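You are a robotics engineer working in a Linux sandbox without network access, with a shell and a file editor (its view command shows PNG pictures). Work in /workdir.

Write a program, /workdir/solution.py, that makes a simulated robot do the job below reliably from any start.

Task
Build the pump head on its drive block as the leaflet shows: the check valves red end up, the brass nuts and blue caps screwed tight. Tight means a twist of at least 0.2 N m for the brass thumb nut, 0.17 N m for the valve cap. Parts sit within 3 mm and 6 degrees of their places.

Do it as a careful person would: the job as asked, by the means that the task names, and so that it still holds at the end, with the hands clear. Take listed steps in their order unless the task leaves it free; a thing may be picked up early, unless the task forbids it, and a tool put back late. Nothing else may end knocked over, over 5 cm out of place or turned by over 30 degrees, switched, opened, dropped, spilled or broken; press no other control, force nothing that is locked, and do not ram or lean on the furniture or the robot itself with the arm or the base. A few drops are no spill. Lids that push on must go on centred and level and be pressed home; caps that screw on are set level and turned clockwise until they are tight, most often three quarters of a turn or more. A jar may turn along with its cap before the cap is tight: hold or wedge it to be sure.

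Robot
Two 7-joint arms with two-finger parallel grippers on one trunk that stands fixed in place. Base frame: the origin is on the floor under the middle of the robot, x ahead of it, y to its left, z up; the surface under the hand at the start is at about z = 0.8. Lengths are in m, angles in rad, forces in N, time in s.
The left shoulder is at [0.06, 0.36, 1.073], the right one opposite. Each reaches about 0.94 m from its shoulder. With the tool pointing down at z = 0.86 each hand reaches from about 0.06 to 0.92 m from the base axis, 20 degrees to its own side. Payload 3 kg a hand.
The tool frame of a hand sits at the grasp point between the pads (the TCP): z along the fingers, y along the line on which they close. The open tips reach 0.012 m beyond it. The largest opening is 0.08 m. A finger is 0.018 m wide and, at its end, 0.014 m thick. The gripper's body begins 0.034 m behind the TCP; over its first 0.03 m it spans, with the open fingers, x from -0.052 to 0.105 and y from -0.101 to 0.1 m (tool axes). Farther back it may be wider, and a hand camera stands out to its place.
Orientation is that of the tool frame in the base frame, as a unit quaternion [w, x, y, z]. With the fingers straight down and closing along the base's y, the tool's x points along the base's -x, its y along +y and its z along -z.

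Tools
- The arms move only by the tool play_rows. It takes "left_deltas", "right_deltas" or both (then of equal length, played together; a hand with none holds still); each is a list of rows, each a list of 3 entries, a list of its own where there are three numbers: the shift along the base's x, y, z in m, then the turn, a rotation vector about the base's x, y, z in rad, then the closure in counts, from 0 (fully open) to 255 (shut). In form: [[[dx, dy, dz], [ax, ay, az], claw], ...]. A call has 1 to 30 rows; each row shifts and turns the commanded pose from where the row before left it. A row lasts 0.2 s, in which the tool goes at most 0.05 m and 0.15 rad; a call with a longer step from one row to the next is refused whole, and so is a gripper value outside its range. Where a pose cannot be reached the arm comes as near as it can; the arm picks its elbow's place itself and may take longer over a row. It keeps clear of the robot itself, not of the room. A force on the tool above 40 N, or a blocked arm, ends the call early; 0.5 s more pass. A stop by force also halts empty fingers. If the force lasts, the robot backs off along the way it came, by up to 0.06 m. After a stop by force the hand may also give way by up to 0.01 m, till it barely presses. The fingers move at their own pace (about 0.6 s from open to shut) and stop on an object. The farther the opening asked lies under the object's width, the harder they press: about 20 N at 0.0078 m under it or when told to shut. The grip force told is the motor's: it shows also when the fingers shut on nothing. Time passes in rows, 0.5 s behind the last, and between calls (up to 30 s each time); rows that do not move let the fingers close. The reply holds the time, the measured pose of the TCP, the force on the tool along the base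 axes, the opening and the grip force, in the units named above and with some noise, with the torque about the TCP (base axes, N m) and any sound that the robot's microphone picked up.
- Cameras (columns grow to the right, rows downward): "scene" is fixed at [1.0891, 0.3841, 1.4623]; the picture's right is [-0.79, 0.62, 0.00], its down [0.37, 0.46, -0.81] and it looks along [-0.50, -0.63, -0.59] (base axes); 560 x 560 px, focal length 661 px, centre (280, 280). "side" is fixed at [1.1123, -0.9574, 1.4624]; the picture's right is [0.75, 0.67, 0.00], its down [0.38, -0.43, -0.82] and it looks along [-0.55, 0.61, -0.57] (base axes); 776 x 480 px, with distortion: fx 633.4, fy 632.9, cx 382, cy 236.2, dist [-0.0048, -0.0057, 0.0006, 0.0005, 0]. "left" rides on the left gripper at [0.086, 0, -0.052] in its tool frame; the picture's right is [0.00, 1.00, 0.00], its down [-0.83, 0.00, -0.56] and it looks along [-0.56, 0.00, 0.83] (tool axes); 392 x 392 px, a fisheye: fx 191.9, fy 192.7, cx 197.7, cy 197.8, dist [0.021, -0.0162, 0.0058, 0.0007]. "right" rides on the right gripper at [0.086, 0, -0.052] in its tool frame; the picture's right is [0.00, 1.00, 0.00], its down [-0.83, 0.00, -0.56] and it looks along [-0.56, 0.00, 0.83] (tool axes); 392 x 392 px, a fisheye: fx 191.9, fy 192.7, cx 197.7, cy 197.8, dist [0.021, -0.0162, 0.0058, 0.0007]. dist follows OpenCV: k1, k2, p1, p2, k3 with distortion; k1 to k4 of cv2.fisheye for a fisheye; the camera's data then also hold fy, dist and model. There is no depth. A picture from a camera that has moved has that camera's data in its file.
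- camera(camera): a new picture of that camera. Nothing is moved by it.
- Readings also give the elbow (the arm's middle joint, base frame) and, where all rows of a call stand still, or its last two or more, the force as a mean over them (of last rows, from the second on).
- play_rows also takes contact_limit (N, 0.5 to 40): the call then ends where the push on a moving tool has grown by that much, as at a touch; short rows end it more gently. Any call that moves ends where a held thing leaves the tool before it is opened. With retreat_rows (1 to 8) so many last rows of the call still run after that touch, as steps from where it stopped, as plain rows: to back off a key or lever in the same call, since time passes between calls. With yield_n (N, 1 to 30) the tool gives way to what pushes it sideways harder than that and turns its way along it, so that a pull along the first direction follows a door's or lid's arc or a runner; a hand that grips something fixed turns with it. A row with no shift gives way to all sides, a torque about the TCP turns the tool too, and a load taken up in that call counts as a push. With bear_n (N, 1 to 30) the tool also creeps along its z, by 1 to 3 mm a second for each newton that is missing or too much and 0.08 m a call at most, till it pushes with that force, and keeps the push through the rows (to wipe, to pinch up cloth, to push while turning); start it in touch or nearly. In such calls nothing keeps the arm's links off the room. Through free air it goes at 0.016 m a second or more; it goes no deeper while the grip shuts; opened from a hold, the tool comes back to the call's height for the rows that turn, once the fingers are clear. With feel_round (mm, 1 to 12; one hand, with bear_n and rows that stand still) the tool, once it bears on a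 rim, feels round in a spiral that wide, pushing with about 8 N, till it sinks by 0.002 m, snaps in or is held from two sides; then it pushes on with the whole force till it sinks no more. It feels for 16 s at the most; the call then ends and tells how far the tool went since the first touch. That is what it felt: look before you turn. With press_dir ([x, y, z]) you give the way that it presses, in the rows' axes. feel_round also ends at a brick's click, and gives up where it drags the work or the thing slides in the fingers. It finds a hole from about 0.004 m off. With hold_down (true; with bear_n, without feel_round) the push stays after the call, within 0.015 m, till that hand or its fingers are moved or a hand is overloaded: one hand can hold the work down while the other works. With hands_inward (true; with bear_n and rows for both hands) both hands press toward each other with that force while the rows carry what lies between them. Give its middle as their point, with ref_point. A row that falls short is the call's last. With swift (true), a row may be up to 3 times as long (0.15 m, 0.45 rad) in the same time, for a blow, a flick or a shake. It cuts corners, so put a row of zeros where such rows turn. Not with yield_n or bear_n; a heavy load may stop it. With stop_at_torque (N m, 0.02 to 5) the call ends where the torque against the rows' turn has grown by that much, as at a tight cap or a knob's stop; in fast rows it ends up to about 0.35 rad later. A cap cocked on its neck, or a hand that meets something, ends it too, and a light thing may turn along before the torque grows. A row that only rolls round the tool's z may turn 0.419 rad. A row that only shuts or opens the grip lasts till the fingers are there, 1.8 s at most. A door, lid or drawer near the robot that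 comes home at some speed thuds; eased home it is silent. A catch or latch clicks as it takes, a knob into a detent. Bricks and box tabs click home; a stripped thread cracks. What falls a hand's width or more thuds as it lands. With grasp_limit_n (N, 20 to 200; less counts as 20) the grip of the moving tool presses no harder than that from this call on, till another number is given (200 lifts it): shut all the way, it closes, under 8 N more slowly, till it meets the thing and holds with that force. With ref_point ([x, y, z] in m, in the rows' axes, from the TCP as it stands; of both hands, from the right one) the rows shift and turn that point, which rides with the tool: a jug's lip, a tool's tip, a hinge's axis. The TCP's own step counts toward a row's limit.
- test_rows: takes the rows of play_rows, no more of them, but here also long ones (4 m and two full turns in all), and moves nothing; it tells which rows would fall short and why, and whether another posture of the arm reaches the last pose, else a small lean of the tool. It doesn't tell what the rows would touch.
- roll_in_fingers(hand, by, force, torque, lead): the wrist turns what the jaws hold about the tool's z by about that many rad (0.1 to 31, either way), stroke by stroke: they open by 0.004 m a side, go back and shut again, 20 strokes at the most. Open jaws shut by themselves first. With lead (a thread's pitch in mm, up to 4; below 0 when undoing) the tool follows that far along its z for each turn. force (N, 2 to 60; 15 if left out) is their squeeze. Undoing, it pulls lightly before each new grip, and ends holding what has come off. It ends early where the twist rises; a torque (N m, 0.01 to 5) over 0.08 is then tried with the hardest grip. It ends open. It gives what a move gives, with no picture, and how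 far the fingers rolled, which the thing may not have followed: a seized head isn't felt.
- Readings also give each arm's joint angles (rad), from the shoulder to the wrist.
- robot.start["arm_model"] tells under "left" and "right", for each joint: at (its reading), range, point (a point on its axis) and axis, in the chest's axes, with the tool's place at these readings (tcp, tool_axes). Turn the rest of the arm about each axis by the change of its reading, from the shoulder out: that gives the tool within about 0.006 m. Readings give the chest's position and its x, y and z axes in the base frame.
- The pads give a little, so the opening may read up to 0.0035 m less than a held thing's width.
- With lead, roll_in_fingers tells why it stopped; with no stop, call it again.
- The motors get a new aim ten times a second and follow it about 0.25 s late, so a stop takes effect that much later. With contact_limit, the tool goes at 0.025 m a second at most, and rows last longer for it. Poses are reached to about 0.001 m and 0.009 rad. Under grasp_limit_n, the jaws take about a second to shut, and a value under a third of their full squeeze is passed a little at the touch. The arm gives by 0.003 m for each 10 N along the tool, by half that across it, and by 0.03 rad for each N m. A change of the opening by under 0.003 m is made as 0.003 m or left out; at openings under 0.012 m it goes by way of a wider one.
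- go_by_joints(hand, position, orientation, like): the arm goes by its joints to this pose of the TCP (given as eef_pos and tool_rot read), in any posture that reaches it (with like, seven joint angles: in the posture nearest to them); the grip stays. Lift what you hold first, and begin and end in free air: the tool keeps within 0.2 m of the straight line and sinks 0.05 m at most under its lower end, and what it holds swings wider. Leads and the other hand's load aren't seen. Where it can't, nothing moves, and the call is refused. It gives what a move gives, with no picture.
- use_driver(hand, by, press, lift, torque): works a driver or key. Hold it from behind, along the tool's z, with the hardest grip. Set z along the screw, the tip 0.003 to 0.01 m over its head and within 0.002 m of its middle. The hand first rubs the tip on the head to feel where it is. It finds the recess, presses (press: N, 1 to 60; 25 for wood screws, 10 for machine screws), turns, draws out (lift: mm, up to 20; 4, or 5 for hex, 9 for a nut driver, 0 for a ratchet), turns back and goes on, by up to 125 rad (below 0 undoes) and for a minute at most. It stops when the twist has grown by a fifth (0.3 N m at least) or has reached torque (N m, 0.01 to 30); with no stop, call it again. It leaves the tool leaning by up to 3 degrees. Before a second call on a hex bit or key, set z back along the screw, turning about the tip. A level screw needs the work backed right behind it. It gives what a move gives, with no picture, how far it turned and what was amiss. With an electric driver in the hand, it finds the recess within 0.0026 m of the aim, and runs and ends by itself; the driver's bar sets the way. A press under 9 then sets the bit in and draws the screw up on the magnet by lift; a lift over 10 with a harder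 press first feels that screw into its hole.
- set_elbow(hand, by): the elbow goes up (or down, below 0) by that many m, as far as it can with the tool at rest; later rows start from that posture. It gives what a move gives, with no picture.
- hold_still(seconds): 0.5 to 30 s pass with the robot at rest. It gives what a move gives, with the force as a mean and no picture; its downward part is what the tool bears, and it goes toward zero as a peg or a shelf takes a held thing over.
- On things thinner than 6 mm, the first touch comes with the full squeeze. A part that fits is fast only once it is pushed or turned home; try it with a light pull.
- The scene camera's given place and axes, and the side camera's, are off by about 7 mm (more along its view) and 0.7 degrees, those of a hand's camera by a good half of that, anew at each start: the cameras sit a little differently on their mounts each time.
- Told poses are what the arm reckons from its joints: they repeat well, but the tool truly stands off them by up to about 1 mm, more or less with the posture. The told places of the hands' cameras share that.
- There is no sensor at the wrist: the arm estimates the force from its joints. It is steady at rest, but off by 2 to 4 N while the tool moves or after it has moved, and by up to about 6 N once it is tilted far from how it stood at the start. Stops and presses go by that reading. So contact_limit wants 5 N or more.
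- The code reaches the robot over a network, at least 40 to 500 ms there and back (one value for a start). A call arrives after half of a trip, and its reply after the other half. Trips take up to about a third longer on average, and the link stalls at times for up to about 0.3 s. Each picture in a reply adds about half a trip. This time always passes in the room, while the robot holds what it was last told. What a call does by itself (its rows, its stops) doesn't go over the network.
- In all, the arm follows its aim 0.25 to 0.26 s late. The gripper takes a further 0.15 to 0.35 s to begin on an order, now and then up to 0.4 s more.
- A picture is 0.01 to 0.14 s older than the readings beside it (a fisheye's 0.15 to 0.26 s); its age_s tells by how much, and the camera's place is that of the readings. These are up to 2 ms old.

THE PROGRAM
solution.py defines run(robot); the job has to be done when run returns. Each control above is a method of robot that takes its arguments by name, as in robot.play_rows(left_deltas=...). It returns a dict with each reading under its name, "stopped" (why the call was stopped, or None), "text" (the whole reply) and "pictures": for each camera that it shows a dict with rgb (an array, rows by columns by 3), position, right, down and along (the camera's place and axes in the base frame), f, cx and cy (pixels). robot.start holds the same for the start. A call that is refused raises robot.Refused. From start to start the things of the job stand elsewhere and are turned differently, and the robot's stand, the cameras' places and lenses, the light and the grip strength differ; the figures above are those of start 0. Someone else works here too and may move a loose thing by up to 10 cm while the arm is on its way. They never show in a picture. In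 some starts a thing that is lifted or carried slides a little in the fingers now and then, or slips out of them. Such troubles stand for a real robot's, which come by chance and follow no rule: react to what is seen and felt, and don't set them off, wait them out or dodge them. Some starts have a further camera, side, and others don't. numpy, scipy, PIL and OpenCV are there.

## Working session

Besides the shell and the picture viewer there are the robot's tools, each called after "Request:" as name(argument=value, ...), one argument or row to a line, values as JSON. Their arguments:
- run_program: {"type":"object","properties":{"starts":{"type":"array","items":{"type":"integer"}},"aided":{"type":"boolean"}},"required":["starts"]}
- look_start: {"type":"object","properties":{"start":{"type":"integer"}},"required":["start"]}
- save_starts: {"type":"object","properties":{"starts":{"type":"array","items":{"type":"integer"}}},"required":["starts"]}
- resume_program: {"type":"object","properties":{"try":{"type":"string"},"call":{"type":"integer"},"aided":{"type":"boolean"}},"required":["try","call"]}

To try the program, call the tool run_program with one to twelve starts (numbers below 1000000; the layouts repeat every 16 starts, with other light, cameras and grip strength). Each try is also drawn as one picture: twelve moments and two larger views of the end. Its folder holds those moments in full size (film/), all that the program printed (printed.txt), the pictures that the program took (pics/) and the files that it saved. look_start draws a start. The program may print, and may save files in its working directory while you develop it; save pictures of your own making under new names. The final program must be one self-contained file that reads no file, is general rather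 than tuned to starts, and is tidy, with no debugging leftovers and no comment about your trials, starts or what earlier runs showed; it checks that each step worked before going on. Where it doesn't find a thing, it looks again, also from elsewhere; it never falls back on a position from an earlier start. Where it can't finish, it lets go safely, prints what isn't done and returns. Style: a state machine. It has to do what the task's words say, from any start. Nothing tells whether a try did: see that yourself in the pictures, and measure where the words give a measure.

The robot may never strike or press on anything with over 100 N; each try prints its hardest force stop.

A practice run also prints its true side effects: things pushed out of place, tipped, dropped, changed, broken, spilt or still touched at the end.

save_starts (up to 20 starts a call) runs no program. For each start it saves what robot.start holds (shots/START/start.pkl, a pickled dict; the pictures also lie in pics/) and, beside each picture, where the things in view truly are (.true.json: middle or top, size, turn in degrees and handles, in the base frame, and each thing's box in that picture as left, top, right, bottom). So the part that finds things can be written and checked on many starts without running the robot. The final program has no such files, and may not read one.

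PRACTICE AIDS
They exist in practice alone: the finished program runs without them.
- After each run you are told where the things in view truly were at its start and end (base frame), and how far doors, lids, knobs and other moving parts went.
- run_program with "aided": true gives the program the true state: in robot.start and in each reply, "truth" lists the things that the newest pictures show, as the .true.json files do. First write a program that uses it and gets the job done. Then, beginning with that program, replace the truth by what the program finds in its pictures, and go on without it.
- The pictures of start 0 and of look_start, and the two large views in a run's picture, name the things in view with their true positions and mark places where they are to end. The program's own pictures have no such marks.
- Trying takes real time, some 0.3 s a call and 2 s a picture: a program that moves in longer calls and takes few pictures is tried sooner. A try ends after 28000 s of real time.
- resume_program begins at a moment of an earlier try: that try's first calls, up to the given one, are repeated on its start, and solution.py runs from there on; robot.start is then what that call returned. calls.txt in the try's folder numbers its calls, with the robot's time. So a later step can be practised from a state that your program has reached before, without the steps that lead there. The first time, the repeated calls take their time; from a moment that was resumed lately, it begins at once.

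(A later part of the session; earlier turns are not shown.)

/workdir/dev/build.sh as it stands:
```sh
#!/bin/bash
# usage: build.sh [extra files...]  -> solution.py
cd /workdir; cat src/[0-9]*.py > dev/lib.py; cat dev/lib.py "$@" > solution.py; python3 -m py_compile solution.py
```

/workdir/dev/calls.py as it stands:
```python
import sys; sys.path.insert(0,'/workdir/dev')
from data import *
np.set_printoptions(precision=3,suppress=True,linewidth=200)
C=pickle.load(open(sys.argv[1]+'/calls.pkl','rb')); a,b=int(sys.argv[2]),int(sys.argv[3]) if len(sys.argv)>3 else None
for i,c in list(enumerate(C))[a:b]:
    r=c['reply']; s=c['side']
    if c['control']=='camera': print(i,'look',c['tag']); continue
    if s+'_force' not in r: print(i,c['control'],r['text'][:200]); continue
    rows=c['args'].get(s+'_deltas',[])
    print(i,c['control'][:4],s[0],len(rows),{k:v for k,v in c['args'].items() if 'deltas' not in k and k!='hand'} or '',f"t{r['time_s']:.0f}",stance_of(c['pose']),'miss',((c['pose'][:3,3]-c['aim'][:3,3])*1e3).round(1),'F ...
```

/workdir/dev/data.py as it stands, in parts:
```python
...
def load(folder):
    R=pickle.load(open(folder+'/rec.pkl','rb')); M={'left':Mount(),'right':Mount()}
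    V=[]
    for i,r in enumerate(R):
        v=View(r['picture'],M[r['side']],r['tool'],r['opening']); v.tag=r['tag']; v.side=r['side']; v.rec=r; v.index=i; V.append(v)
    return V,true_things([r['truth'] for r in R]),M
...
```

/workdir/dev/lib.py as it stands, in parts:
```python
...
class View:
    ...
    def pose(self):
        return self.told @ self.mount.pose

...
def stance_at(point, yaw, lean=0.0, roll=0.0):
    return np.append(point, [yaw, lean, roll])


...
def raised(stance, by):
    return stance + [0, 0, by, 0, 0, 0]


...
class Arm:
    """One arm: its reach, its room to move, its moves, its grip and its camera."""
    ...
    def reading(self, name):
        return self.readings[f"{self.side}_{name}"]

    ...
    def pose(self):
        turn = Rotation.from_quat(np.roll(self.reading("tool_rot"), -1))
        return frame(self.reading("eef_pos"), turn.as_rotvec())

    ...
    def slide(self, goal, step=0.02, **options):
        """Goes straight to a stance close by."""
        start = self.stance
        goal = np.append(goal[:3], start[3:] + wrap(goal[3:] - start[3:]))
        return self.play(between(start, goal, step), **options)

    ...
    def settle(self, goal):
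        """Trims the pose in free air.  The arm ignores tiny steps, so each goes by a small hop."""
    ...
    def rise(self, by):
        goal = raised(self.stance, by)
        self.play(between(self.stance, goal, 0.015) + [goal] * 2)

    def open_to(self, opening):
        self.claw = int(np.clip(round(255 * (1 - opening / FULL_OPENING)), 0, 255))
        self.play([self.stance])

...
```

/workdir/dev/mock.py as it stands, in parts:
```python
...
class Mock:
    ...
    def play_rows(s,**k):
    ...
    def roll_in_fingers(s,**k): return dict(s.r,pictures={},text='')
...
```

View /workdir/runs/013_start0/film.png

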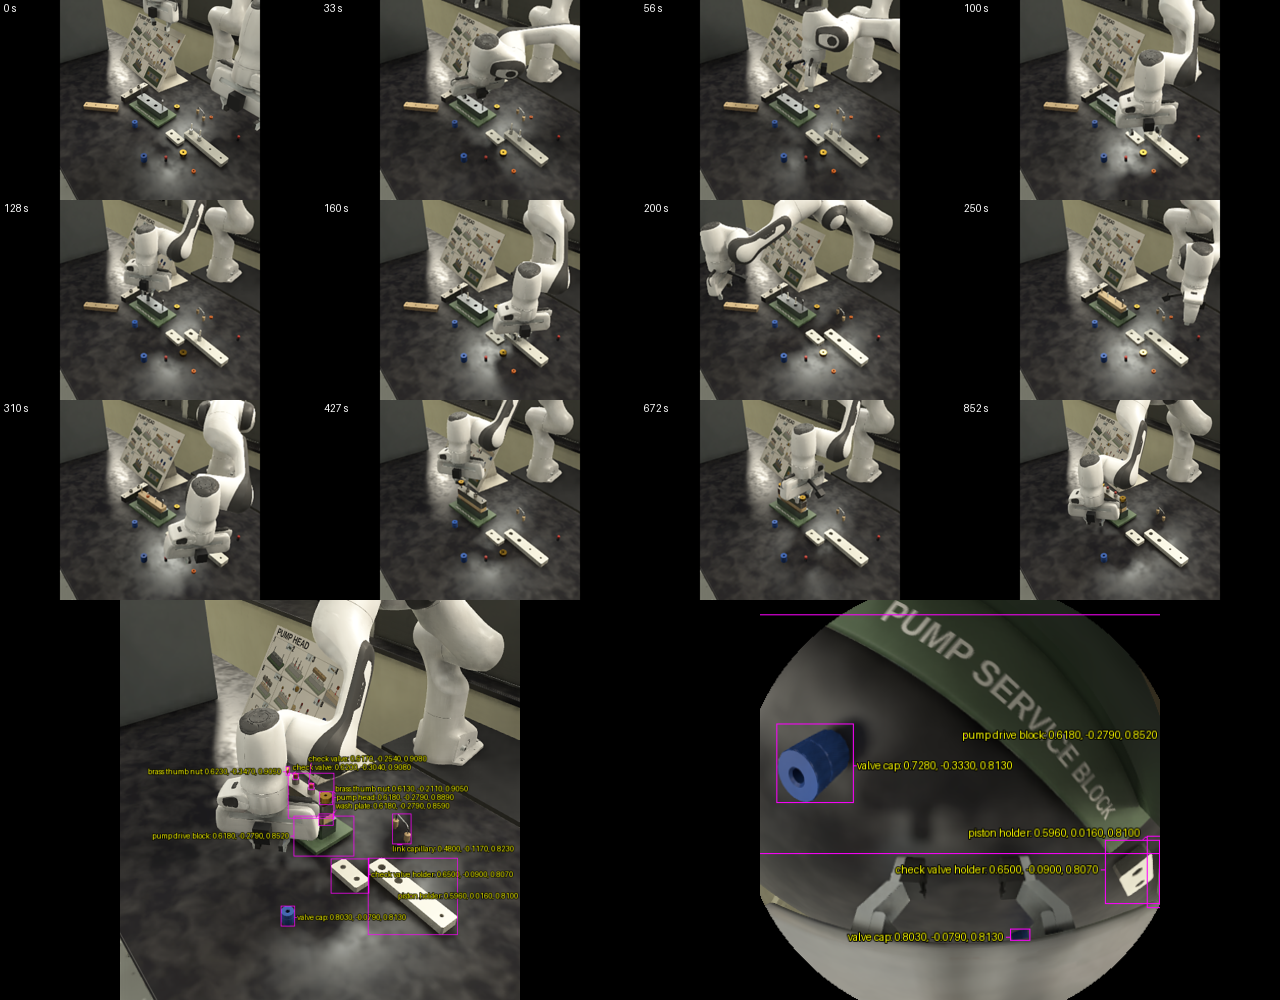

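```bash
cd /workdir && sed -n 278,292p runs/013_start0/calls.txt | cut -c1-220; timeout 100 python3 dev/calls.py runs/013_start0 278 292 q;  timeout 100 python3 - <<'E'
import pickle
C=pickle.load(open('runs/013_start0/calls.pkl','rb'))
for i,c in enumerate(C):
    r=c['reply']
    if 275<i<345 and r.get('truth'):
        print(i,c['control'],[(t['centre'],t['foot_top_z'],t['yaw'],t['tilt']) for t in r['truth'] if 'nut' in t['name'] and t['centre'][2]>.85])
print([t for t in C[284]['reply']['truth'] if 'nut' in t['name']])
print(C[285]['reply']['text'])
E
```

```text
278 422.6 s camera
279 424.5 s play_rows
280 424.7 s camera
281 426.5 s play_rows
282 427.5 s play_rows
283 429.1 s play_rows
284 430.5 s play_rows
285 430.7 s camera
286 493.1 s roll_in_fingers
287 552.7 s roll_in_fingers
288 553.8 s play_rows
289 555.5 s play_rows
290 557.0 s play_rows
291 558.8 s play_rows
292 559.0 s camera
278 play r 5  t424 [ 0.623 -0.347  0.947 -2.549 -0.002  0.001] miss [-0.5  0.1  0.1] F [0.1, -0.5, -2.2] w 0.025 q [ 0.18  0.2  -0.15  2.15  0.04  0.79 -0.6 ] 
279 look carry
280 play r 5 {'contact_limit': 7} t426 [ 0.623 -0.347  0.925 -2.549 -0.001  0.002] miss [-0.2 -0.3 -0.6] F [0.1, -0.6, -1.8] w 0.025 q [ 0.17  0.24 -0.15  2.16  0.05  0.74 -0.61] 
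281 play r 1  t428 [ 0.623 -0.347  0.926 -2.549 -0.001  0.002] miss [-0.1 -0.2 -0.4] F [0.2, -0.7, -1.7] w 0.025 q [ 0.17  0.24 -0.15  2.16  0.05  0.74 -0.61] 
282 play r 5 {'contact_limit': 7} t429 [ 0.623 -0.347  0.919 -2.549 -0.002  0.001] miss [-0.  -0.1  5.5] F [0.9, -1.1, -0.3] w 0.025 q [ 0.17  0.26 -0.15  2.17  0.06  0.72 -0.61] stopped in row 5 (right hand): the force on the tool changed by as much as was asked; the 
283 play r 3 {'contact_limit': 7} t430 [ 0.623 -0.347  0.919 -2.549 -0.001  0.002] miss [-0.  -0.1  5.5] F [1.0, -1.3, -0.2] w 0.025 q [ 0.17  0.26 -0.15  2.17  0.06  0.72 -0.61] stopped in row 3 (right hand): the force on the tool changed by as much as was asked; the 
284 look insert
285 roll r 0 {'by': 20, 'force': 20, 'torque': 0.3, 'lead': 1.0} t493 [ 0.623 -0.347  0.915  1.287  0.01   0.007] miss [-0.2 -0.4 -3.2] F [1.0, -0.5, -0.3] w 0.0389 q [ 0.29  0.27 -0.27  2.16  0.13  0.73  1.79] 
286 roll r 0 {'by': 20, 'force': 20, 'torque': 0.3, 'lead': 1.0} t553 [ 0.623 -0.347  0.913  1.274  0.011 -0.006] miss [-0.3  0.5 -2.5] F [0.3, -0.3, -0.5] w 0.0389 q [ 0.26  0.27 -0.23  2.17  0.11  0.7   1.82] 
287 play r 1  t554 [ 0.623 -0.347  0.913  1.274  0.011 -0.006] miss [0. 0. 0.] F [0.3, -0.4, -0.5] w 0.0349 q [ 0.26  0.27 -0.23  2.17  0.11  0.7   1.82] 
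288 play r 5  t556 [ 0.622 -0.347  0.943  1.274  0.011 -0.006] miss [-0.8  0.   0.1] F [-0.1, -0.7, -3.0] w 0.0349 q [ 0.26  0.21 -0.24  2.16  0.08  0.77  1.83] 
289 play r 1  t557 [ 0.622 -0.347  0.943  1.274  0.011 -0.006] miss [-0.8  0.1 -0. ] F [-0.1, -0.8, -2.9] w 0.0795 q [ 0.26  0.21 -0.24  2.16  0.08  0.77  1.83] 
290 play r 5  t559 [ 0.566 -0.392  0.963  1.274  0.01  -0.003] miss [-1.   0.3 -0.2] F [1.2, -0.3, -2.1] w 0.0795 q [ 0.22  0.03 -0.29  2.34  0.02  0.77  1.78] 
291 look inspect
276 play_rows [([0.651, -0.28, 0.939], [0.931, 0.948], 19.0, 0)]
277 camera [([0.651, -0.28, 0.939], [0.931, 0.948], 19.0, 0)]
278 play_rows [([0.623, -0.347, 0.939], [0.931, 0.948], 19.0, 0)]
279 camera [([0.623, -0.347, 0.939], [0.931, 0.948], 19.0, 0)]
280 play_rows [([0.623, -0.347, 0.918], [0.909, 0.926], 19.0, 0)]
281 play_rows [([0.623, -0.347, 0.918], [0.91, 0.927], 19.0, 0)]
282 play_rows [([0.623, -0.347, 0.91], [0.902, 0.919], 19.0, 0)]
283 play_rows [([0.623, -0.347, 0.91], [0.902, 0.919], 19.0, 0)]
284 camera [([0.623, -0.347, 0.91], [0.902, 0.919], 19.0, 0)]
285 roll_in_fingers [([0.623, -0.347, 0.908], [0.899, 0.916], 59.0, 0)]
286 roll_in_fingers [([0.623, -0.347, 0.905], [0.897, 0.914], -122.0, 0)]
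287 play_rows [([0.623, -0.347, 0.905], [0.897, 0.914], -122.0, 0)]
288 play_rows [([0.623, -0.347, 0.905], [0.897, 0.914], -122.0, 0)]
289 play_rows [([0.623, -0.347, 0.905], [0.897, 0.914], -122.0, 0)]
290 play_rows [([0.623, -0.347, 0.905], [0.897, 0.914], -122.0, 0)]
291 camera [([0.623, -0.347, 0.905], [0.897, 0.914], -122.0, 0)]
292 play_rows [([0.623, -0.347, 0.905], [0.897, 0.914], -122.0, 0)]
293 camera [([0.623, -0.347, 0.905], [0.897, 0.914], -122.0, 0)]
294 play_rows [([0.623, -0.347, 0.905], [0.897, 0.914], -122.0, 0)]
295 camera [([0.623, -0.347, 0.905], [0.897, 0.914], -122.0, 0)]
296 play_rows [([0.623, -0.347, 0.905], [0.897, 0.914], -122.0, 0)]
297 play_rows [([0.623, -0.347, 0.905], [0.897, 0.914], -122.0, 0)]
298 camera [([0.623, -0.347, 0.905], [0.897, 0.914], -122.0, 0)]
299 play_rows [([0.623, -0.347, 0.905], [0.897, 0.914], -122.0, 0)]
300 camera [([0.623, -0.347, 0.905], [0.897, 0.914], -122.0, 0)]
301 play_rows [([0.623, -0.347, 0.905], [0.897, 0.914], -122.0, 0)]
302 camera [([0.623, -0.347, 0.905], [0.897, 0.914], -122.0, 0)]
303 play_rows [([0.623, -0.347, 0.905], [0.897, 0.914], -122.0, 0)]
304 play_rows [([0.623, -0.347, 0.905], [0.897, 0.914], -122.0, 0)]
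305 play_rows [([0.623, -0.347, 0.905], [0.897, 0.914], -122.0, 0)]
306 play_rows [([0.623, -0.347, 0.905], [0.897, 0.914], -122.0, 0)]
307 play_rows [([0.623, -0.347, 0.905], [0.897, 0.914], -122.0, 0)]
308 camera [([0.623, -0.347, 0.905], [0.897, 0.914], -122.0, 0)]
309 play_rows [([0.623, -0.347, 0.905], [0.897, 0.914], -122.0, 0)]
310 play_rows [([0.623, -0.347, 0.905], [0.897, 0.914], -122.0, 0)]
311 camera [([0.623, -0.347, 0.905], [0.897, 0.914], -122.0, 0)]
312 play_rows [([0.685, -0.211, 0.939], [0.931, 0.948], -71.0, 0), ([0.623, -0.347, 0.905], [0.897, 0.914], -122.0, 0)]
313 camera [([0.685, -0.211, 0.939], [0.931, 0.948], -71.0, 0), ([0.623, -0.347, 0.905], [0.897, 0.914], -122.0, 0)]
314 play_rows [([0.641, -0.144, 0.939], [0.931, 0.948], -71.0, 0), ([0.623, -0.347, 0.905], [0.897, 0.914], -122.0, 0)]
315 camera [([0.641, -0.144, 0.939], [0.931, 0.948], -71.0, 0), ([0.623, -0.347, 0.905], [0.897, 0.914], -122.0, 0)]
316 play_rows [([0.613, -0.211, 0.939], [0.93, 0.947], -71.0, 0), ([0.623, -0.347, 0.905], [0.897, 0.914], -122.0, 0)]
317 camera [([0.613, -0.211, 0.939], [0.93, 0.947], -71.0, 0), ([0.623, -0.347, 0.905], [0.897, 0.914], -122.0, 0)]
318 play_rows [([0.613, -0.212, 0.918], [0.91, 0.927], -71.0, 0), ([0.623, -0.347, 0.905], [0.897, 0.914], -122.0, 0)]
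319 play_rows [([0.613, -0.212, 0.919], [0.91, 0.927], -71.0, 0), ([0.623, -0.347, 0.905], [0.897, 0.914], -122.0, 0)]
320 play_rows [([0.614, -0.211, 0.911], [0.902, 0.921], -71.0, 6), ([0.623, -0.347, 0.905], [0.897, 0.914], -122.0, 0)]
321 play_rows [([0.614, -0.211, 0.911], [0.901, 0.921], -71.0, 6), ([0.623, -0.347, 0.905], [0.897, 0.914], -122.0, 0)]
322 camera [([0.614, -0.211, 0.911], [0.901, 0.921], -71.0, 6), ([0.623, -0.347, 0.905], [0.897, 0.914], -122.0, 0)]
323 play_rows [([0.614, -0.211, 0.91], [0.902, 0.919], -71.0, 0), ([0.623, -0.347, 0.905], [0.897, 0.914], -122.0, 0)]
324 camera [([0.614, -0.211, 0.91], [0.902, 0.919], -71.0, 0), ([0.623, -0.347, 0.905], [0.897, 0.914], -122.0, 0)]
325 roll_in_fingers [([0.613, -0.211, 0.908], [0.899, 0.916], -12.0, 0), ([0.623, -0.347, 0.905], [0.897, 0.914], -122.0, 0)]
326 roll_in_fingers [([0.613, -0.211, 0.905], [0.897, 0.914], 167.0, 0), ([0.623, -0.347, 0.905], [0.897, 0.914], -122.0, 0)]
327 play_rows [([0.613, -0.211, 0.905], [0.897, 0.914], 167.0, 0), ([0.623, -0.347, 0.905], [0.897, 0.914], -122.0, 0)]
328 play_rows [([0.613, -0.211, 0.905], [0.897, 0.914], 167.0, 0), ([0.623, -0.347, 0.905], [0.897, 0.914], -122.0, 0)]
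329 play_rows [([0.613, -0.211, 0.905], [0.897, 0.914], 167.0, 0), ([0.623, -0.347, 0.905], [0.897, 0.914], -122.0, 0)]
330 play_rows [([0.613, -0.211, 0.905], [0.897, 0.914], 167.0, 0), ([0.623, -0.347, 0.905], [0.897, 0.914], -122.0, 0)]
331 camera [([0.613, -0.211, 0.905], [0.897, 0.914], 167.0, 0), ([0.623, -0.347, 0.905], [0.897, 0.914], -122.0, 0)]
332 play_rows [([0.613, -0.211, 0.905], [0.897, 0.914], 167.0, 0), ([0.623, -0.347, 0.905], [0.897, 0.914], -122.0, 0)]
333 camera [([0.613, -0.211, 0.905], [0.897, 0.914], 167.0, 0), ([0.623, -0.347, 0.905], [0.897, 0.914], -122.0, 0)]
334 play_rows [([0.613, -0.211, 0.905], [0.897, 0.914], 167.0, 0), ([0.623, -0.347, 0.905], [0.897, 0.914], -122.0, 0)]
335 camera [([0.613, -0.211, 0.905], [0.897, 0.914], 167.0, 0), ([0.623, -0.347, 0.905], [0.897, 0.914], -122.0, 0)]
336 play_rows [([0.613, -0.211, 0.905], [0.897, 0.914], 167.0, 0), ([0.623, -0.347, 0.905], [0.897, 0.914], -122.0, 0)]
337 play_rows [([0.613, -0.211, 0.905], [0.897, 0.914], 167.0, 0), ([0.623, -0.347, 0.905], [0.897, 0.914], -122.0, 0)]
338 camera [([0.613, -0.211, 0.905], [0.897, 0.914], 167.0, 0), ([0.623, -0.347, 0.905], [0.897, 0.914], -122.0, 0)]
339 play_rows [([0.613, -0.211, 0.905], [0.897, 0.914], 167.0, 0), ([0.623, -0.347, 0.905], [0.897, 0.914], -122.0, 0)]
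340 camera [([0.613, -0.211, 0.905], [0.897, 0.914], 167.0, 0), ([0.623, -0.347, 0.905], [0.897, 0.914], -122.0, 0)]
341 play_rows [([0.613, -0.211, 0.905], [0.897, 0.914], 167.0, 0), ([0.623, -0.347, 0.905], [0.897, 0.914], -122.0, 0)]
342 camera [([0.613, -0.211, 0.905], [0.897, 0.914], 167.0, 0), ([0.623, -0.347, 0.905], [0.897, 0.914], -122.0, 0)]
343 play_rows [([0.613, -0.211, 0.905], [0.897, 0.914], 167.0, 0), ([0.623, -0.347, 0.905], [0.897, 0.914], -122.0, 0)]
344 play_rows [([0.613, -0.211, 0.905], [0.897, 0.914], 167.0, 0), ([0.623, -0.347, 0.905], [0.897, 0.914], -122.0, 0)]
[{'name': 'brass thumb nut', 'centre': [0.68, -0.01, 0.808], 'size': [0.026, 0.026, 0.017], 'yaw': -44.0, 'tilt': 0, 'foot_top_z': [0.8, 0.817]}, {'name': 'brass thumb nut', 'centre': [0.623, -0.347, 0.91], 'size': [0.026, 0.026, 0.017], 'yaw': 19.0, 'tilt': 0, 'foot_top_z': [0.902, 0.919]}]
time_s: 493.1
left_eef_pos: [0.4195, 0.5482, 1.179]
left_tool_rot: [0.001, 0.0, 1.0, -0.001]
left_force: [1.3, -0.7, -1.2]
left_mean force: [1.29, -0.71, -1.18]
left_ft_torque: [-0.05, 0.25, -0.02]
left_grip_width: 0.08
left_gripper_force: 0.1
left_joint angles: [-2.473, 0.833, 2.314, 2.243, -0.574, 1.543, 0.054]
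left_elbow: [-0.0561, 0.5289, 1.327]
right_eef_pos: [0.6228, -0.3474, 0.9154]
right_tool_rot: [-0.006, 0.8, 0.6, 0.002]
right_force: [1.0, -0.5, -0.3]
right_mean force: [0.82, -0.46, -0.34]
right_ft_torque: [-0.03, 0.01, -0.05]
right_grip_width: 0.0389
right_gripper_force: 0.2
right_joint angles: [0.286, 0.269, -0.269, 2.162, 0.126, 0.728, 1.787]
right_elbow: [0.22, -0.3361, 1.3559]
chest position: [-0.0001, 0.0001, 1.0731]
chest axes: [[1.0, 0.0, 0.0], [0.0, 1.0, 0.0], [0.0, 0.0, 1.0]]
fingers rolled: 18.151
strokes: 7
```

```bash
cd /workdir && cat > dev/e_nut.py <<'E'
import numpy as np
def show(tag, r):
    extra = [l for l in r['text'].splitlines() if not l.startswith(('left', 'right', 'chest', 'time_s'))]
    nut = [(t['foot_top_z'], t['yaw'], t['tilt']) for t in r.get('truth') or [] if 'nut' in t['name'] and t['centre'][2] > .85]
    blk = [(t['centre'], t['yaw']) for t in r.get('truth') or [] if 'block' in t['name']]
    q = r['right_tool_rot']
    print(tag, r['time_s'], r['right_eef_pos'], round(2 * np.degrees(np.arctan2(q[2], q[1])), 1), 'F', r['right_force'], 'T', r['right_ft_torque'], 'w', r['right_grip_width'], r['right_gripper_force'], nut, blk, extra)
def run(robot):
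    print([k for k in robot.start if not k.startswith(('left', 'right'))])
    r = robot.roll_in_fingers(hand='right', by=20, force=20, torque=0.2, lead=1.0); show('r.2', r)
    for tq in (0.25, 0.3, 0.4):
        r = robot.roll_in_fingers(hand='right', by=3, force=20, torque=tq, lead=1.0); show(f'r{tq}', r)
    still = [[0, 0, 0], [0, 0, 0], 255]
    show('shut', robot.play_rows(right_deltas=[still] * 3))
    for i in range(14):
        show('turn', robot.play_rows(right_deltas=[[[0, 0, 0], [0, 0, -0.04], 255], still, still]))
E
cp dev/e_nut.py solution.py
```

```text
(no output)
```

Request:
resume_program(
  try="runs/013_start0",
  call=287,
  aided=true,
)

```text
start 0: the program ran to its end; ended at 678 s after 19 calls; force stops 0; side effects: pump nut1 is still touched; picture: runs/014_start0/film.png
truly, at the start (base frame, m): pump drive block middle [0.619, -0.279, 0.852], turned 94.0 degrees; wash plate middle [0.785, -0.438, 0.809], turned -46.0 degrees; pump head middle [0.604, -0.436, 0.821], turned 10.0 degrees; piston middle [0.595, -0.059, 0.839], turned 89.0 degrees; piston seal middle [0.702, 0.066, 0.804], turned -74.0 degrees; check valve middle [0.745, -0.029, 0.812], turned -171.0 degrees; piston middle [0.595, -0.014, 0.839], turned 89.0 degrees; piston seal middle [0.447, -0.086, 0.804], turned -173.0 degrees; check valve middle [0.464, 0.067, 0.812], turned -112.0 degrees; link capillary middle [0.48, -0.117, 0.823], turned -107.0 degrees; brass thumb nut middle [0.68, -0.01, 0.808], turned -44.0 degrees; valve cap middle [0.731, -0.246, 0.813], turned -17.0 degrees; brass thumb nut middle [0.52, -0.225, 0.808], turned -12.0 degrees; valve cap middle [0.803, -0.079, 0.813], turned -148.0 degrees; leaflet middle [0.395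, -0.581, 0.933], turned 86.0 degrees; piston holder middle [0.596, 0.016, 0.81], turned 89.0 degrees
truly, at the end (base frame, m): pump drive block middle [0.618, -0.279, 0.852], turned 94.0 degrees; wash plate middle [0.618, -0.279, 0.859], turned 93.0 degrees; pump head middle [0.618, -0.279, 0.889], turned 93.0 degrees; piston middle [0.62, -0.304, 0.859], turned 64.0 degrees; piston seal middle [0.616, -0.254, 0.872], turned -103.0 degrees; check valve middle [0.745, -0.029, 0.812], turned -171.0 degrees; piston middle [0.616, -0.254, 0.859], turned 82.0 degrees; piston seal middle [0.62, -0.304, 0.872], turned 94.0 degrees; check valve middle [0.464, 0.067, 0.812], turned -112.0 degrees; link capillary middle [0.48, -0.117, 0.823], turned -107.0 degrees; brass thumb nut middle [0.68, -0.01, 0.808], turned -44.0 degrees; valve cap middle [0.731, -0.246, 0.813], turned -17.0 degrees; brass thumb nut middle [0.622, -0.347, 0.904], turned -1.0 degrees; valve cap middle [0.803, -0.079, 0.813], turned -148.0 degrees; check valve holder middle [0.65, -0.09, 0.807], turned 90.0 degrees; leaflet middle [0.395, -0.581, 0.933], turned 86.0 degrees
0.896, 0.913], 0.0, 0)] [([0.618, -0.279, 0.852], 94.0)] ['fingers rolled: 3.002', 'strokes: 2']
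shut 659.5 [0.6222, -0.3478, 0.9135] 102.0 F [-0.6, -0.4, -0.4] T [-0.16, -0.27, 0.19] w 0.025 19.7 [([0.896, 0.913], 0.0, 0)] [([0.618, -0.279, 0.852], 94.0)] []
turn 660.9 [0.6221, -0.3477, 0.9135] 100.0 F [0.7, 0.2, 0.5] T [-0.19, 0.13, 0.36] w 0.0251 20.1 [([0.896, 0.913], 0.0, 0)] [([0.618, -0.279, 0.852], 94.0)] []
turn 662.2 [0.6221, -0.3478, 0.9135] 97.5 F [1.9, -0.2, 0.0] T [-0.25, 0.03, 0.0] w 0.0253 20.4 [([0.896, 0.913], 0.0, 0)] [([0.618, -0.279, 0.852], 94.0)] []
turn 663.5 [0.6221, -0.3478, 0.9136] 95.1 F [0.1, -0.4, 1.5] T [-0.06, 0.3, 0.04] w 0.0253 20.4 [([0.896, 0.913], 0.0, 0)] [([0.618, -0.279, 0.852], 94.0)] []
turn 664.8 [0.6221, -0.3478, 0.9135] 92.9 F [0.5, -0.2, -1.0] T [-0.1, -0.09, 0.21] w 0.0254 19.4 [([0.896, 0.913], 0.0, 0)] [([0.618, -0.279, 0.852], 94.0)] []
turn 666.1 [0.6221, -0.3478, 0.9135] 90.6 F [-0.1, -0.8, -0.9] T [-0.13, -0.09, 0.02] w 0.0254 19.6 [([0.896, 0.913], 0.0, 0)] [([0.618, -0.279, 0.852], 94.0)] []
turn 667.4 [0.622, -0.3477, 0.9136] 88.3 F [0.8, -0.6, -0.9] T [-0.04, 0.02, 0.09] w 0.0254 20.6 [([0.896, 0.913], 0.0, 0)] [([0.618, -0.279, 0.852], 94.0)] []
turn 668.7 [0.622, -0.3477, 0.9135] 86.2 F [0.1, -0.9, -1.6] T [-0.03, 0.31, -0.07] w 0.0254 19.6 [([0.896, 0.913], 0.0, 0)] [([0.618, -0.279, 0.852], 94.0)] []
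turn 670.0 [0.622, -0.3479, 0.9135] 83.7 F [1.6, -0.3, -1.1] T [-0.23, 0.26, 0.25] w 0.0253 20.1 [([0.896, 0.913], 0.0, 0)] [([0.618, -0.279, 0.852], 94.0)] []
turn 671.3 [0.6219, -0.348, 0.9136] 81.5 F [1.1, -0.3, -0.4] T [-0.27, 0.37, -0.01] w 0.0253 19.9 [([0.896, 0.913], 0.0, 0)] [([0.618, -0.279, 0.852], 94.0)] []
turn 672.6 [0.622, -0.3475, 0.9136] 79.2 F [1.2, 0.1, 0.7] T [-0.05, 0.14, 0.08] w 0.025 19.8 [([0.896, 0.913], 0.0, 0)] [([0.618, -0.279, 0.852], 94.0)] []
turn 674.0 [0.622, -0.3475, 0.9135] 76.8 F [1.3, -0.5, -1.3] T [-0.06, 0.1, -0.18] w 0.0248 20.4 [([0.896, 0.913], 0.0, 0)] [([0.618, -0.279, 0.852], 94.0)] []
turn 675.3 [0.622, -0.3473, 0.9135] 74.5 F [0.5, 0.6, 0.6] T [-0.02, 0.46, -0.04] w 0.0248 19.3 [([0.896, 0.913], 0.0, 0)] [([0.618, -0.279, 0.852], 94.0)] []
turn 676.6 [0.622, -0.3473, 0.9134] 72.6 F [0.9, -0.2, 0.2] T [-0.12, 0.24, 0.18] w 0.0248 20.0 [([0.896, 0.913], -1.0, 0)] [([0.618, -0.279, 0.852], 94.0)] []
turn 677.9 [0.622, -0.3473, 0.9134] 70.0 F [0.4, -0.1, -0.7] T [-0.31, 0.02, 0.11] w 0.025 19.4 [([0.896, 0.913], -1.0, 0)] [([0.618, -0.279, 0.852], 94.0)] []
```

```bash
cd /workdir && head -7 runs/014_start0/printed.txt
```

```text
['stopped', 'text', 'time_s', 'chest position', 'chest axes', 'fingers rolled', 'strokes', 'truth', 'pictures', 'arm_model']
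r.2 586.1 [0.6222, -0.3465, 0.9131] 258.0 F [-0.1, -0.8, -1.7] T [-0.18, -0.1, -0.07] w 0.0389 0.0 [([0.896, 0.913], 1.0, 0)] [([0.618, -0.279, 0.852], 94.0)] ['fingers rolled: 4.084', 'strokes: 4', 'stopped: the twist at the wrist rose to the torque asked for']
r0.25 613.5 [0.6224, -0.3471, 0.9137] 145.4 F [0.8, 0.0, -1.0] T [-0.18, 0.15, 0.14] w 0.0394 0.0 [([0.896, 0.913], 0.0, 0)] [([0.618, -0.279, 0.852], 94.0)] ['fingers rolled: 3.002', 'strokes: 4']
r0.3 641.5 [0.622, -0.3469, 0.9136] 153.8 F [1.4, 1.4, -0.2] T [-0.29, 0.15, -0.13] w 0.0395 0.2 [([0.896, 0.913], 1.0, 0)] [([0.618, -0.279, 0.852], 94.0)] ['fingers rolled: 3.002', 'strokes: 4']
r0.4 657.8 [0.6222, -0.3478, 0.9135] 102.0 F [-0.2, -0.3, -0.3] T [-0.16, -0.13, 0.13] w 0.0398 0.2 [([0.896, 0.913], 0.0, 0)] [([0.618, -0.279, 0.852], 94.0)] ['fingers rolled: 3.002', 'strokes: 2']
shut 659.5 [0.6222, -0.3478, 0.9135] 102.0 F [-0.6, -0.4, -0.4] T [-0.16, -0.27, 0.19] w 0.025 19.7 [([0.896, 0.913], 0.0, 0)] [([0.618, -0.279, 0.852], 94.0)] []
turn 660.9 [0.6221, -0.3477, 0.9135] 100.0 F [0.7, 0.2, 0.5] T [-0.19, 0.13, 0.36] w 0.0251 20.1 [([0.896, 0.913], 0.0, 0)] [([0.618, -0.279, 0.852], 94.0)] []
```

```bash
cd /workdir && cat > dev/e_nut.py <<'E'
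import numpy as np
def show(tag, r):
    extra = [l[:70] for l in r['text'].splitlines() if not l.startswith(('left', 'right', 'chest', 'time_s'))][:3]
    nut = [(t['foot_top_z'][0], t['yaw']) for t in r.get('truth') or [] if 'nut' in t['name'] and t['centre'][2] > .85]
    q = r['right_tool_rot']
    print(tag, r['time_s'], round(2 * np.degrees(np.arctan2(q[2], q[1])), 1), 'Tz', r['right_ft_torque'][2], 'w', r['right_grip_width'], r['right_gripper_force'], nut, extra)
def run(robot):
    row = lambda turn, claw: [[0, 0, 0], [0, 0, turn], claw]
    r = robot.roll_in_fingers(hand='right', by=20, force=20, torque=0.05, lead=1.0); show('r.05', r)
    q = r['right_joint angles'][6]; print(q)
    for tq in (0.1, 0.14, 0.18, 0.2, 0.22, 0.24, 0.26, 0.28, 0.3, 0.34, 0.4):
        r = robot.play_rows(right_deltas=[row(0, 130)])
        back = r['right_joint angles'][6] + 1.0
        robot.play_rows(right_deltas=[row(back / 12, 130)] * 12)
        r = robot.play_rows(right_deltas=[row(0, 255)] * 2)
        q0 = r['right_joint angles'][6]
        r = robot.play_rows(right_deltas=[row(-0.04, 255)] * 30, stop_at_torque=tq)
        show(f"{tq} turned {r['right_joint angles'][6] - q0:.2f}", r)
E
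cp dev/e_nut.py solution.py
```

```text
(no output)
```

Request:
resume_program(
  try="runs/013_start0",
  call=287,
  aided=true,
)

```text
start 0: the program ran to its end; ended at 688 s after 45 calls; force stops 0; side effects: pump nut1 is still touched; picture: runs/015_start0/film.png
truly, at the start (base frame, m): pump drive block middle [0.619, -0.279, 0.852], turned 94.0 degrees; wash plate middle [0.785, -0.438, 0.809], turned -46.0 degrees; pump head middle [0.604, -0.436, 0.821], turned 10.0 degrees; piston middle [0.595, -0.059, 0.839], turned 89.0 degrees; piston seal middle [0.702, 0.066, 0.804], turned -74.0 degrees; check valve middle [0.745, -0.029, 0.812], turned -171.0 degrees; piston middle [0.595, -0.014, 0.839], turned 89.0 degrees; piston seal middle [0.447, -0.086, 0.804], turned -173.0 degrees; check valve middle [0.464, 0.067, 0.812], turned -112.0 degrees; link capillary middle [0.48, -0.117, 0.823], turned -107.0 degrees; brass thumb nut middle [0.68, -0.01, 0.808], turned -44.0 degrees; valve cap middle [0.731, -0.246, 0.813], turned -17.0 degrees; brass thumb nut middle [0.52, -0.225, 0.808], turned -12.0 degrees; valve cap middle [0.803, -0.079, 0.813], turned -148.0 degrees; leaflet middle [0.395, -0.581, 0.933], turned 86.0 degrees; piston holder middle [0.596, 0.016, 0.81], turned 89.0 degrees
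truly, at the end (base frame, m): pump drive block middle [0.618, -0.279, 0.852], turned 94.0 degrees; wash plate middle [0.618, -0.279, 0.859], turned 93.0 degrees; pump head middle [0.618, -0.279, 0.889], turned 93.0 degrees; check valve middle [0.745, -0.029, 0.812], turned -171.0 degrees; check valve middle [0.464, 0.067, 0.812], turned -112.0 degrees; link capillary middle [0.48, -0.117, 0.823], turned -107.0 degrees; brass thumb nut middle [0.68, -0.01, 0.808], turned -44.0 degrees; valve cap middle [0.731, -0.246, 0.813], turned -17.0 degrees; brass thumb nut middle [0.622, -0.347, 0.904], turned 2.0 degrees; valve cap middle [0.803, -0.079, 0.813], turned -148.0 degrees; check valve holder middle [0.65, -0.09, 0.807], turned 90.0 degrees; leaflet middle [0.395, -0.581, 0.933], turned 86.0 degrees; piston holder middle [0.596, 0.016, 0.81], turned 89.0 degrees
r.05 587.4 217.0 Tz -0.03 w 0.0389 0.0 [(0.896, 22.0)] ['fingers rolled: 3.211', 'strokes: 4', 'stopped: the twist at the wrist rose to the torque asked for']
-0.614
0.1 turned 0.09 594.4 233.6 Tz 0.03 w 0.0253 19.6 [(0.896, 14.0)] ['stopped in row 4 (right hand): the torque grew by the amount asked; th']
0.14 turned 0.02 601.5 238.3 Tz -0.24 w 0.0248 20.1 [(0.896, 13.0)] ['stopped in row 2 (right hand): the torque grew by the amount asked; th']
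0.18 turned 0.02 608.0 238.8 Tz -0.23 w 0.0248 19.7 [(0.896, 13.0)] ['stopped in row 2 (right hand): the torque grew by the amount asked; th']
0.2 turned 0.15 616.2 230.9 Tz -0.21 w 0.0248 19.9 [(0.896, 6.0)] ['stopped in row 5 (right hand): the torque grew by the amount asked; th']
0.22 turned 0.06 623.5 236.5 Tz -0.2 w 0.025 20.4 [(0.896, 7.0)] ['stopped in row 3 (right hand): the torque grew by the amount asked; th']
0.24 turned 0.22 631.6 227.0 Tz -0.09 w 0.0248 20.0 [(0.896, 3.0)] ['stopped in row 7 (right hand): the torque grew by the amount asked; th']
0.26 turned 0.02 638.6 238.4 Tz -0.3 w 0.0254 19.8 [(0.896, 3.0)] ['stopped in row 2 (right hand): the torque grew by the amount asked; th']
0.28 turned 0.22 646.7 226.8 Tz -0.19 w 0.025 20.0 [(0.896, 3.0)] ['stopped in row 8 (right hand): the torque grew by the amount asked; th']
0.3 turned 0.20 655.1 228.2 Tz -0.14 w 0.0248 20.0 [(0.896, 3.0)] ['stopped in row 6 (right hand): the torque grew by the amount asked; th']
0.34 turned 1.18 671.0 171.1 Tz 0.02 w 0.025 19.9 [(0.896, 3.0)] []
0.4 turned 1.18 688.0 169.8 Tz 0.08 w 0.025 20.1 [(0.896, 2.0)] []
```

```bash
cd /workdir && cat > dev/e_nut.py <<'E'
import numpy as np
def show(tag, r):
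    extra = [l[:70] for l in r['text'].splitlines() if not l.startswith(('left', 'right', 'chest', 'time_s'))][:3]
    nut = [(t['foot_top_z'][0], t['yaw']) for t in r.get('truth') or [] if 'nut' in t['name'] and t['centre'][2] > .85]
    q = r['right_tool_rot']
    print(tag, r['right_eef_pos'][2], round(2 * np.degrees(np.arctan2(q[2], q[1])), 1), 'Fz', r['right_force'][2], 'Tz', r['right_ft_torque'][2], 'w', r['right_grip_width'], nut, extra or '')
def run(robot):
    row = lambda turn, claw, dz=0: [[0, 0, dz], [0, 0, turn], claw]
    play = lambda rows, **k: robot.play_rows(right_deltas=rows, **k)
    r = robot.roll_in_fingers(hand='right', by=20, force=20, torque=0.05, lead=1.0); show('r.05', r)
    # torque readings: free turning against slipping on the nut
    for claw in (130, 255, 130, 255):
        r = play([row(0, 130)]); back = r['right_joint angles'][6] + 1.3
        play([row(back / 14, 130)] * 14); play([row(0, claw)] * 2)
        T = []; Y = []
        for i in range(24):
            r = play([row(-0.1, claw)]); T.append(r['right_ft_torque'][2]); Y += [t['yaw'] for t in r['truth'] if 'nut' in t['name'] and t['centre'][2] > .85]
        print(claw, 'Tz mean', np.mean(T).round(3), 'sd', np.std(T).round(3), Y[::3])
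    play([row(0, 130)]); play([row(0, 130, 0.008)] + [row(0, 130)] * 2); show('shut', play([row(0, 255)] * 3))
    for i in range(7):
        show('push', play([row(0, 255, -0.002)]))
E
cp dev/e_nut.py solution.py
```

```text
(no output)
```

Request:
resume_program(
  try="runs/013_start0",
  call=287,
  aided=true,
)

```text
start 0: the program ran to its end; ended at 710 s after 119 calls; force stops 0; side effects: pump nut1 is still touched; picture: runs/016_start0/film.png
truly, at the start (base frame, m): pump drive block middle [0.619, -0.279, 0.852], turned 94.0 degrees; wash plate middle [0.785, -0.438, 0.809], turned -46.0 degrees; pump head middle [0.604, -0.436, 0.821], turned 10.0 degrees; piston middle [0.595, -0.059, 0.839], turned 89.0 degrees; piston seal middle [0.702, 0.066, 0.804], turned -74.0 degrees; check valve middle [0.745, -0.029, 0.812], turned -171.0 degrees; piston middle [0.595, -0.014, 0.839], turned 89.0 degrees; piston seal middle [0.447, -0.086, 0.804], turned -173.0 degrees; check valve middle [0.464, 0.067, 0.812], turned -112.0 degrees; link capillary middle [0.48, -0.117, 0.823], turned -107.0 degrees; brass thumb nut middle [0.68, -0.01, 0.808], turned -44.0 degrees; valve cap middle [0.731, -0.246, 0.813], turned -17.0 degrees; brass thumb nut middle [0.52, -0.225, 0.808], turned -12.0 degrees; valve cap middle [0.803, -0.079, 0.813], turned -148.0 degrees; leaflet middle [0.395, -0.581, 0.933], turned 86.0 degrees; piston holder middle [0.596, 0.016, 0.81], turned 89.0 degrees
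truly, at the end (base frame, m): pump drive block middle [0.618, -0.279, 0.852], turned 94.0 degrees; wash plate middle [0.618, -0.279, 0.859], turned 93.0 degrees; pump head middle [0.618, -0.279, 0.889], turned 93.0 degrees; check valve middle [0.745, -0.029, 0.812], turned -171.0 degrees; check valve middle [0.464, 0.067, 0.812], turned -112.0 degrees; link capillary middle [0.48, -0.117, 0.823], turned -107.0 degrees; brass thumb nut middle [0.68, -0.01, 0.808], turned -44.0 degrees; valve cap middle [0.731, -0.246, 0.813], turned -17.0 degrees; brass thumb nut middle [0.622, -0.347, 0.904], turned -1.0 degrees; valve cap middle [0.803, -0.079, 0.813], turned -148.0 degrees; check valve holder middle [0.65, -0.09, 0.807], turned 90.0 degrees; leaflet middle [0.395, -0.581, 0.933], turned 86.0 degrees; piston holder middle [0.596, 0.016, 0.81], turned 89.0 degrees
r.05 0.9129 217.0 Fz -1.3 Tz -0.03 w 0.0389 [(0.896, 22.0)] ['fingers rolled: 3.211', 'strokes: 4', 'stopped: the twist at the wrist rose to the torque asked for']
130 Tz mean -0.006 sd 0.072 [22.0, 22.0, 22.0, 22.0, 22.0, 22.0, 22.0, 22.0]
255 Tz mean 0.13 sd 0.112 [19.0, 7.0, 1.0, 1.0, 0.0, 0.0, 0.0, 0.0]
130 Tz mean -0.03 sd 0.088 [0.0, 0.0, 0.0, 0.0, 0.0, 0.0, 0.0, 0.0]
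255 Tz mean 0.083 sd 0.118 [0.0, 0.0, 0.0, -1.0, -1.0, -1.0, -1.0, -1.0]
shut 0.9209 117.5 Fz 0.1 Tz -0.17 w 0.0253 [(0.896, -1.0)] 
push 0.9209 117.5 Fz 4.3 Tz -0.2 w 0.0253 [(0.896, -1.0)] 
push 0.9208 117.5 Fz 8.3 Tz -0.15 w 0.0253 [(0.896, -1.0)] 
push 0.9204 117.3 Fz 11.1 Tz -0.1 w 0.0253 [(0.896, -1.0)] 
push 0.9191 117.3 Fz 13.8 Tz -0.12 w 0.0253 [(0.896, -1.0)] 
push 0.9191 117.3 Fz 16.2 Tz -0.1 w 0.0253 [(0.896, -1.0)] 
push 0.919 117.4 Fz 20.2 Tz -0.11 w 0.0253 [(0.896, -1.0)] 
push 0.919 117.4 Fz 24.3 Tz -0.1 w 0.0253 [(0.896, -1.0)]
```

```bash
cd /workdir && cat > dev/e_nut.py <<'E'
import numpy as np
def show(tag, r):
    extra = [l[:50] for l in r['text'].splitlines() if not l.startswith(('left', 'right', 'chest', 'time_s'))][:3]
    nut = [(t['foot_top_z'][0], t['yaw']) for t in r.get('truth') or [] if 'nut' in t['name'] and t['centre'][2] > .85]
    blk = [t['yaw'] for t in r.get('truth') or [] if 'block' in t['name']]
    print(tag, r['right_eef_pos'][2], 'Fz', r['right_force'][2], 'Tz', r['right_ft_torque'][2], 'w', r['right_grip_width'], nut, blk, extra or '')
def run(robot):
    row = lambda turn, claw, dz=0: [[0, 0, dz], [0, 0, turn], claw]
    play = lambda rows, **k: robot.play_rows(right_deltas=rows, **k)
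    r = robot.roll_in_fingers(hand='right', by=20, force=20, torque=0.05, lead=1.0); show('r.05', r)
    for tq in (0.09, 0.12, 0.15, 0.17, 0.19, 0.2, 0.21, 0.22, 0.23, 0.24):
        r = robot.roll_in_fingers(hand='right', by=2, force=20, torque=tq, lead=0.01); show(tq, r)
    for push in (6, 12, 20):
        r = play([row(0, 130)]); back = r['right_joint angles'][6] + 1.0
        play([row(back / 14, 130, (0.9185 - r['right_eef_pos'][2]) / 14)] * 14); play([row(0, 255)] * 2)
        show('bear', play([row(0, 255)] * 5, bear_n=push))
        show(push, play([row(-0.06, 255)] * 15, bear_n=push))
E
cp dev/e_nut.py solution.py
```

```text
(no output)
```

Request:
resume_program(
  try="runs/013_start0",
  call=287,
  aided=true,
)

```text
start 0: the program ran to its end; ended at 790 s after 26 calls; force stops 0; side effects: pump head is still touched; pump nut1 is still touched; picture: runs/017_start0/film.png
truly, at the start (base frame, m): pump drive block middle [0.619, -0.279, 0.852], turned 94.0 degrees; wash plate middle [0.785, -0.438, 0.809], turned -46.0 degrees; pump head middle [0.604, -0.436, 0.821], turned 10.0 degrees; piston middle [0.595, -0.059, 0.839], turned 89.0 degrees; piston seal middle [0.702, 0.066, 0.804], turned -74.0 degrees; check valve middle [0.745, -0.029, 0.812], turned -171.0 degrees; piston middle [0.595, -0.014, 0.839], turned 89.0 degrees; piston seal middle [0.447, -0.086, 0.804], turned -173.0 degrees; check valve middle [0.464, 0.067, 0.812], turned -112.0 degrees; link capillary middle [0.48, -0.117, 0.823], turned -107.0 degrees; brass thumb nut middle [0.68, -0.01, 0.808], turned -44.0 degrees; valve cap middle [0.731, -0.246, 0.813], turned -17.0 degrees; brass thumb nut middle [0.52, -0.225, 0.808], turned -12.0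 degrees; valve cap middle [0.803, -0.079, 0.813], turned -148.0 degrees; leaflet middle [0.395, -0.581, 0.933], turned 86.0 degrees; piston holder middle [0.596, 0.016, 0.81], turned 89.0 degrees
truly, at the end (base frame, m): pump drive block middle [0.617, -0.28, 0.852], turned 93.0 degrees; wash plate middle [0.617, -0.28, 0.859], turned 93.0 degrees; pump head middle [0.617, -0.279, 0.889], turned 93.0 degrees; check valve middle [0.745, -0.029, 0.812], turned -171.0 degrees; check valve middle [0.464, 0.067, 0.812], turned -112.0 degrees; link capillary middle [0.48, -0.117, 0.823], turned -107.0 degrees; brass thumb nut middle [0.68, -0.01, 0.808], turned -44.0 degrees; valve cap middle [0.731, -0.246, 0.813], turned -17.0 degrees; brass thumb nut middle [0.621, -0.348, 0.904], turned -13.0 degrees; valve cap middle [0.803, -0.079, 0.813], turned -148.0 degrees; check valve holder middle [0.65, -0.09, 0.807], turned 90.0 degrees; leaflet middle [0.395, -0.581, 0.933], turned 86.0 degrees; piston holder middle [0.596, 0.016, 0.81], turned 89.0 degrees
r.05 0.9129 Fz -1.3 Tz -0.03 w 0.0389 [(0.896, 22.0)] [94.0] ['fingers rolled: 3.211', 'strokes: 4', 'stopped: the twist at the wrist rose to the torque']
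0.09 0.9129 Fz -1.0 Tz -0.14 w 0.0389 [(0.896, 14.0)] [94.0] ['fingers rolled: 0.017', 'strokes: 2', 'stopped: the twist at the wrist rose to the torque']
0.12 0.9129 Fz 0.0 Tz -0.02 w 0.0389 [(0.896, 9.0)] [94.0] ['fingers rolled: 0.017', 'strokes: 2', 'stopped: the twist at the wrist rose to the torque']
0.15 0.9129 Fz -0.1 Tz -0.08 w 0.0389 [(0.896, 8.0)] [94.0] ['fingers rolled: 0.0', 'strokes: 2', 'stopped: the twist at the wrist rose to the torque']
0.17 0.9129 Fz -1.4 Tz -0.16 w 0.0389 [(0.896, 8.0)] [94.0] ['fingers rolled: 0.0', 'strokes: 2', 'stopped: the twist at the wrist rose to the torque']
0.19 0.9129 Fz -0.4 Tz -0.04 w 0.0389 [(0.896, 8.0)] [94.0] ['fingers rolled: 0.017', 'strokes: 2', 'stopped: the twist at the wrist rose to the torque']
0.2 0.9129 Fz -0.1 Tz -0.02 w 0.0397 [(0.896, 1.0)] [94.0] ['fingers rolled: 2.007', 'strokes: 2']
0.21 0.9133 Fz -0.6 Tz -0.07 w 0.04 [(0.896, 1.0)] [93.0] ['fingers rolled: 1.553', 'strokes: 3', 'stopped: the twist at the wrist rose to the torque']
0.22 0.9133 Fz 0.1 Tz -0.17 w 0.039 [(0.896, 0.0)] [93.0] ['fingers rolled: 2.007', 'strokes: 3']
0.23 0.9135 Fz 0.4 Tz 0.03 w 0.039 [(0.896, -1.0)] [93.0] ['fingers rolled: 0.035', 'strokes: 2', 'stopped: the twist at the wrist rose to the torque']
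0.24 0.9134 Fz 1.0 Tz 0.07 w 0.0398 [(0.896, 0.0)] [93.0] ['fingers rolled: 1.466', 'strokes: 3', 'stopped: the twist at the wrist rose to the torque']
bear 0.9189 Fz 5.4 Tz -0.06 w 0.0251 [(0.896, 0.0)] [93.0] 
6 0.9145 Fz 3.5 Tz 0.17 w 0.0254 [(0.896, 0.0)] [93.0] 
bear 0.9135 Fz 11.7 Tz 0.09 w 0.0253 [(0.896, 0.0)] [93.0] 
12 0.9132 Fz 11.5 Tz 0.16 w 0.0254 [(0.896, -3.0)] [93.0] 
bear 0.9083 Fz 20.5 Tz 0.04 w 0.0256 [(0.896, -3.0)] [93.0] 
20 0.9081 Fz 22.7 Tz 0.03 w 0.025 [(0.896, -13.0)] [93.0]
```

```bash
cd /workdir && cat > dev/e_nut.py <<'E'

def run(robot):
    readings = dict(robot.start); a = Arm(robot, 'right', readings); a.claw = 130
    a.rise(0.04); a.open_to(0.05)
    head = [t for t in readings['truth'] if t['name'] == 'pump head'][0]
    g = stance_at((*head['centre'][:2], 0.95), math.radians(head['yaw']))
    a.slide(g); g[2] = 0.892; a.slide(g, 0.01); a.settle(g); a.open_to(0); a.play([g] * 2)
    print('shut', a.pose[2, 3], a.reading('force'), a.opening, a.reading('gripper_force'))
    out = []
    for i in range(9):
        a.play([raised(a.stance, -0.0015)]); out.append((round(a.pose[2, 3] * 1e3, 1), a.reading('force')[2]))
    print(out); out = []
    for i in range(4):
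        a.play([a.stance] * 3); out.append((round(a.pose[2, 3] * 1e3, 1), a.reading('force')[2]))
    print(out); out = []
    for i in range(12):
        a.play([raised(a.stance, 0.0015)]); out.append((round(a.pose[2, 3] * 1e3, 1), a.reading('force')[2], [t['foot_top_z'][0] for t in readings['truth'] if 'block' in t['name']]))
    print(out)
E
dev/build.sh dev/e_nut.py
```

```text
(no output)
```

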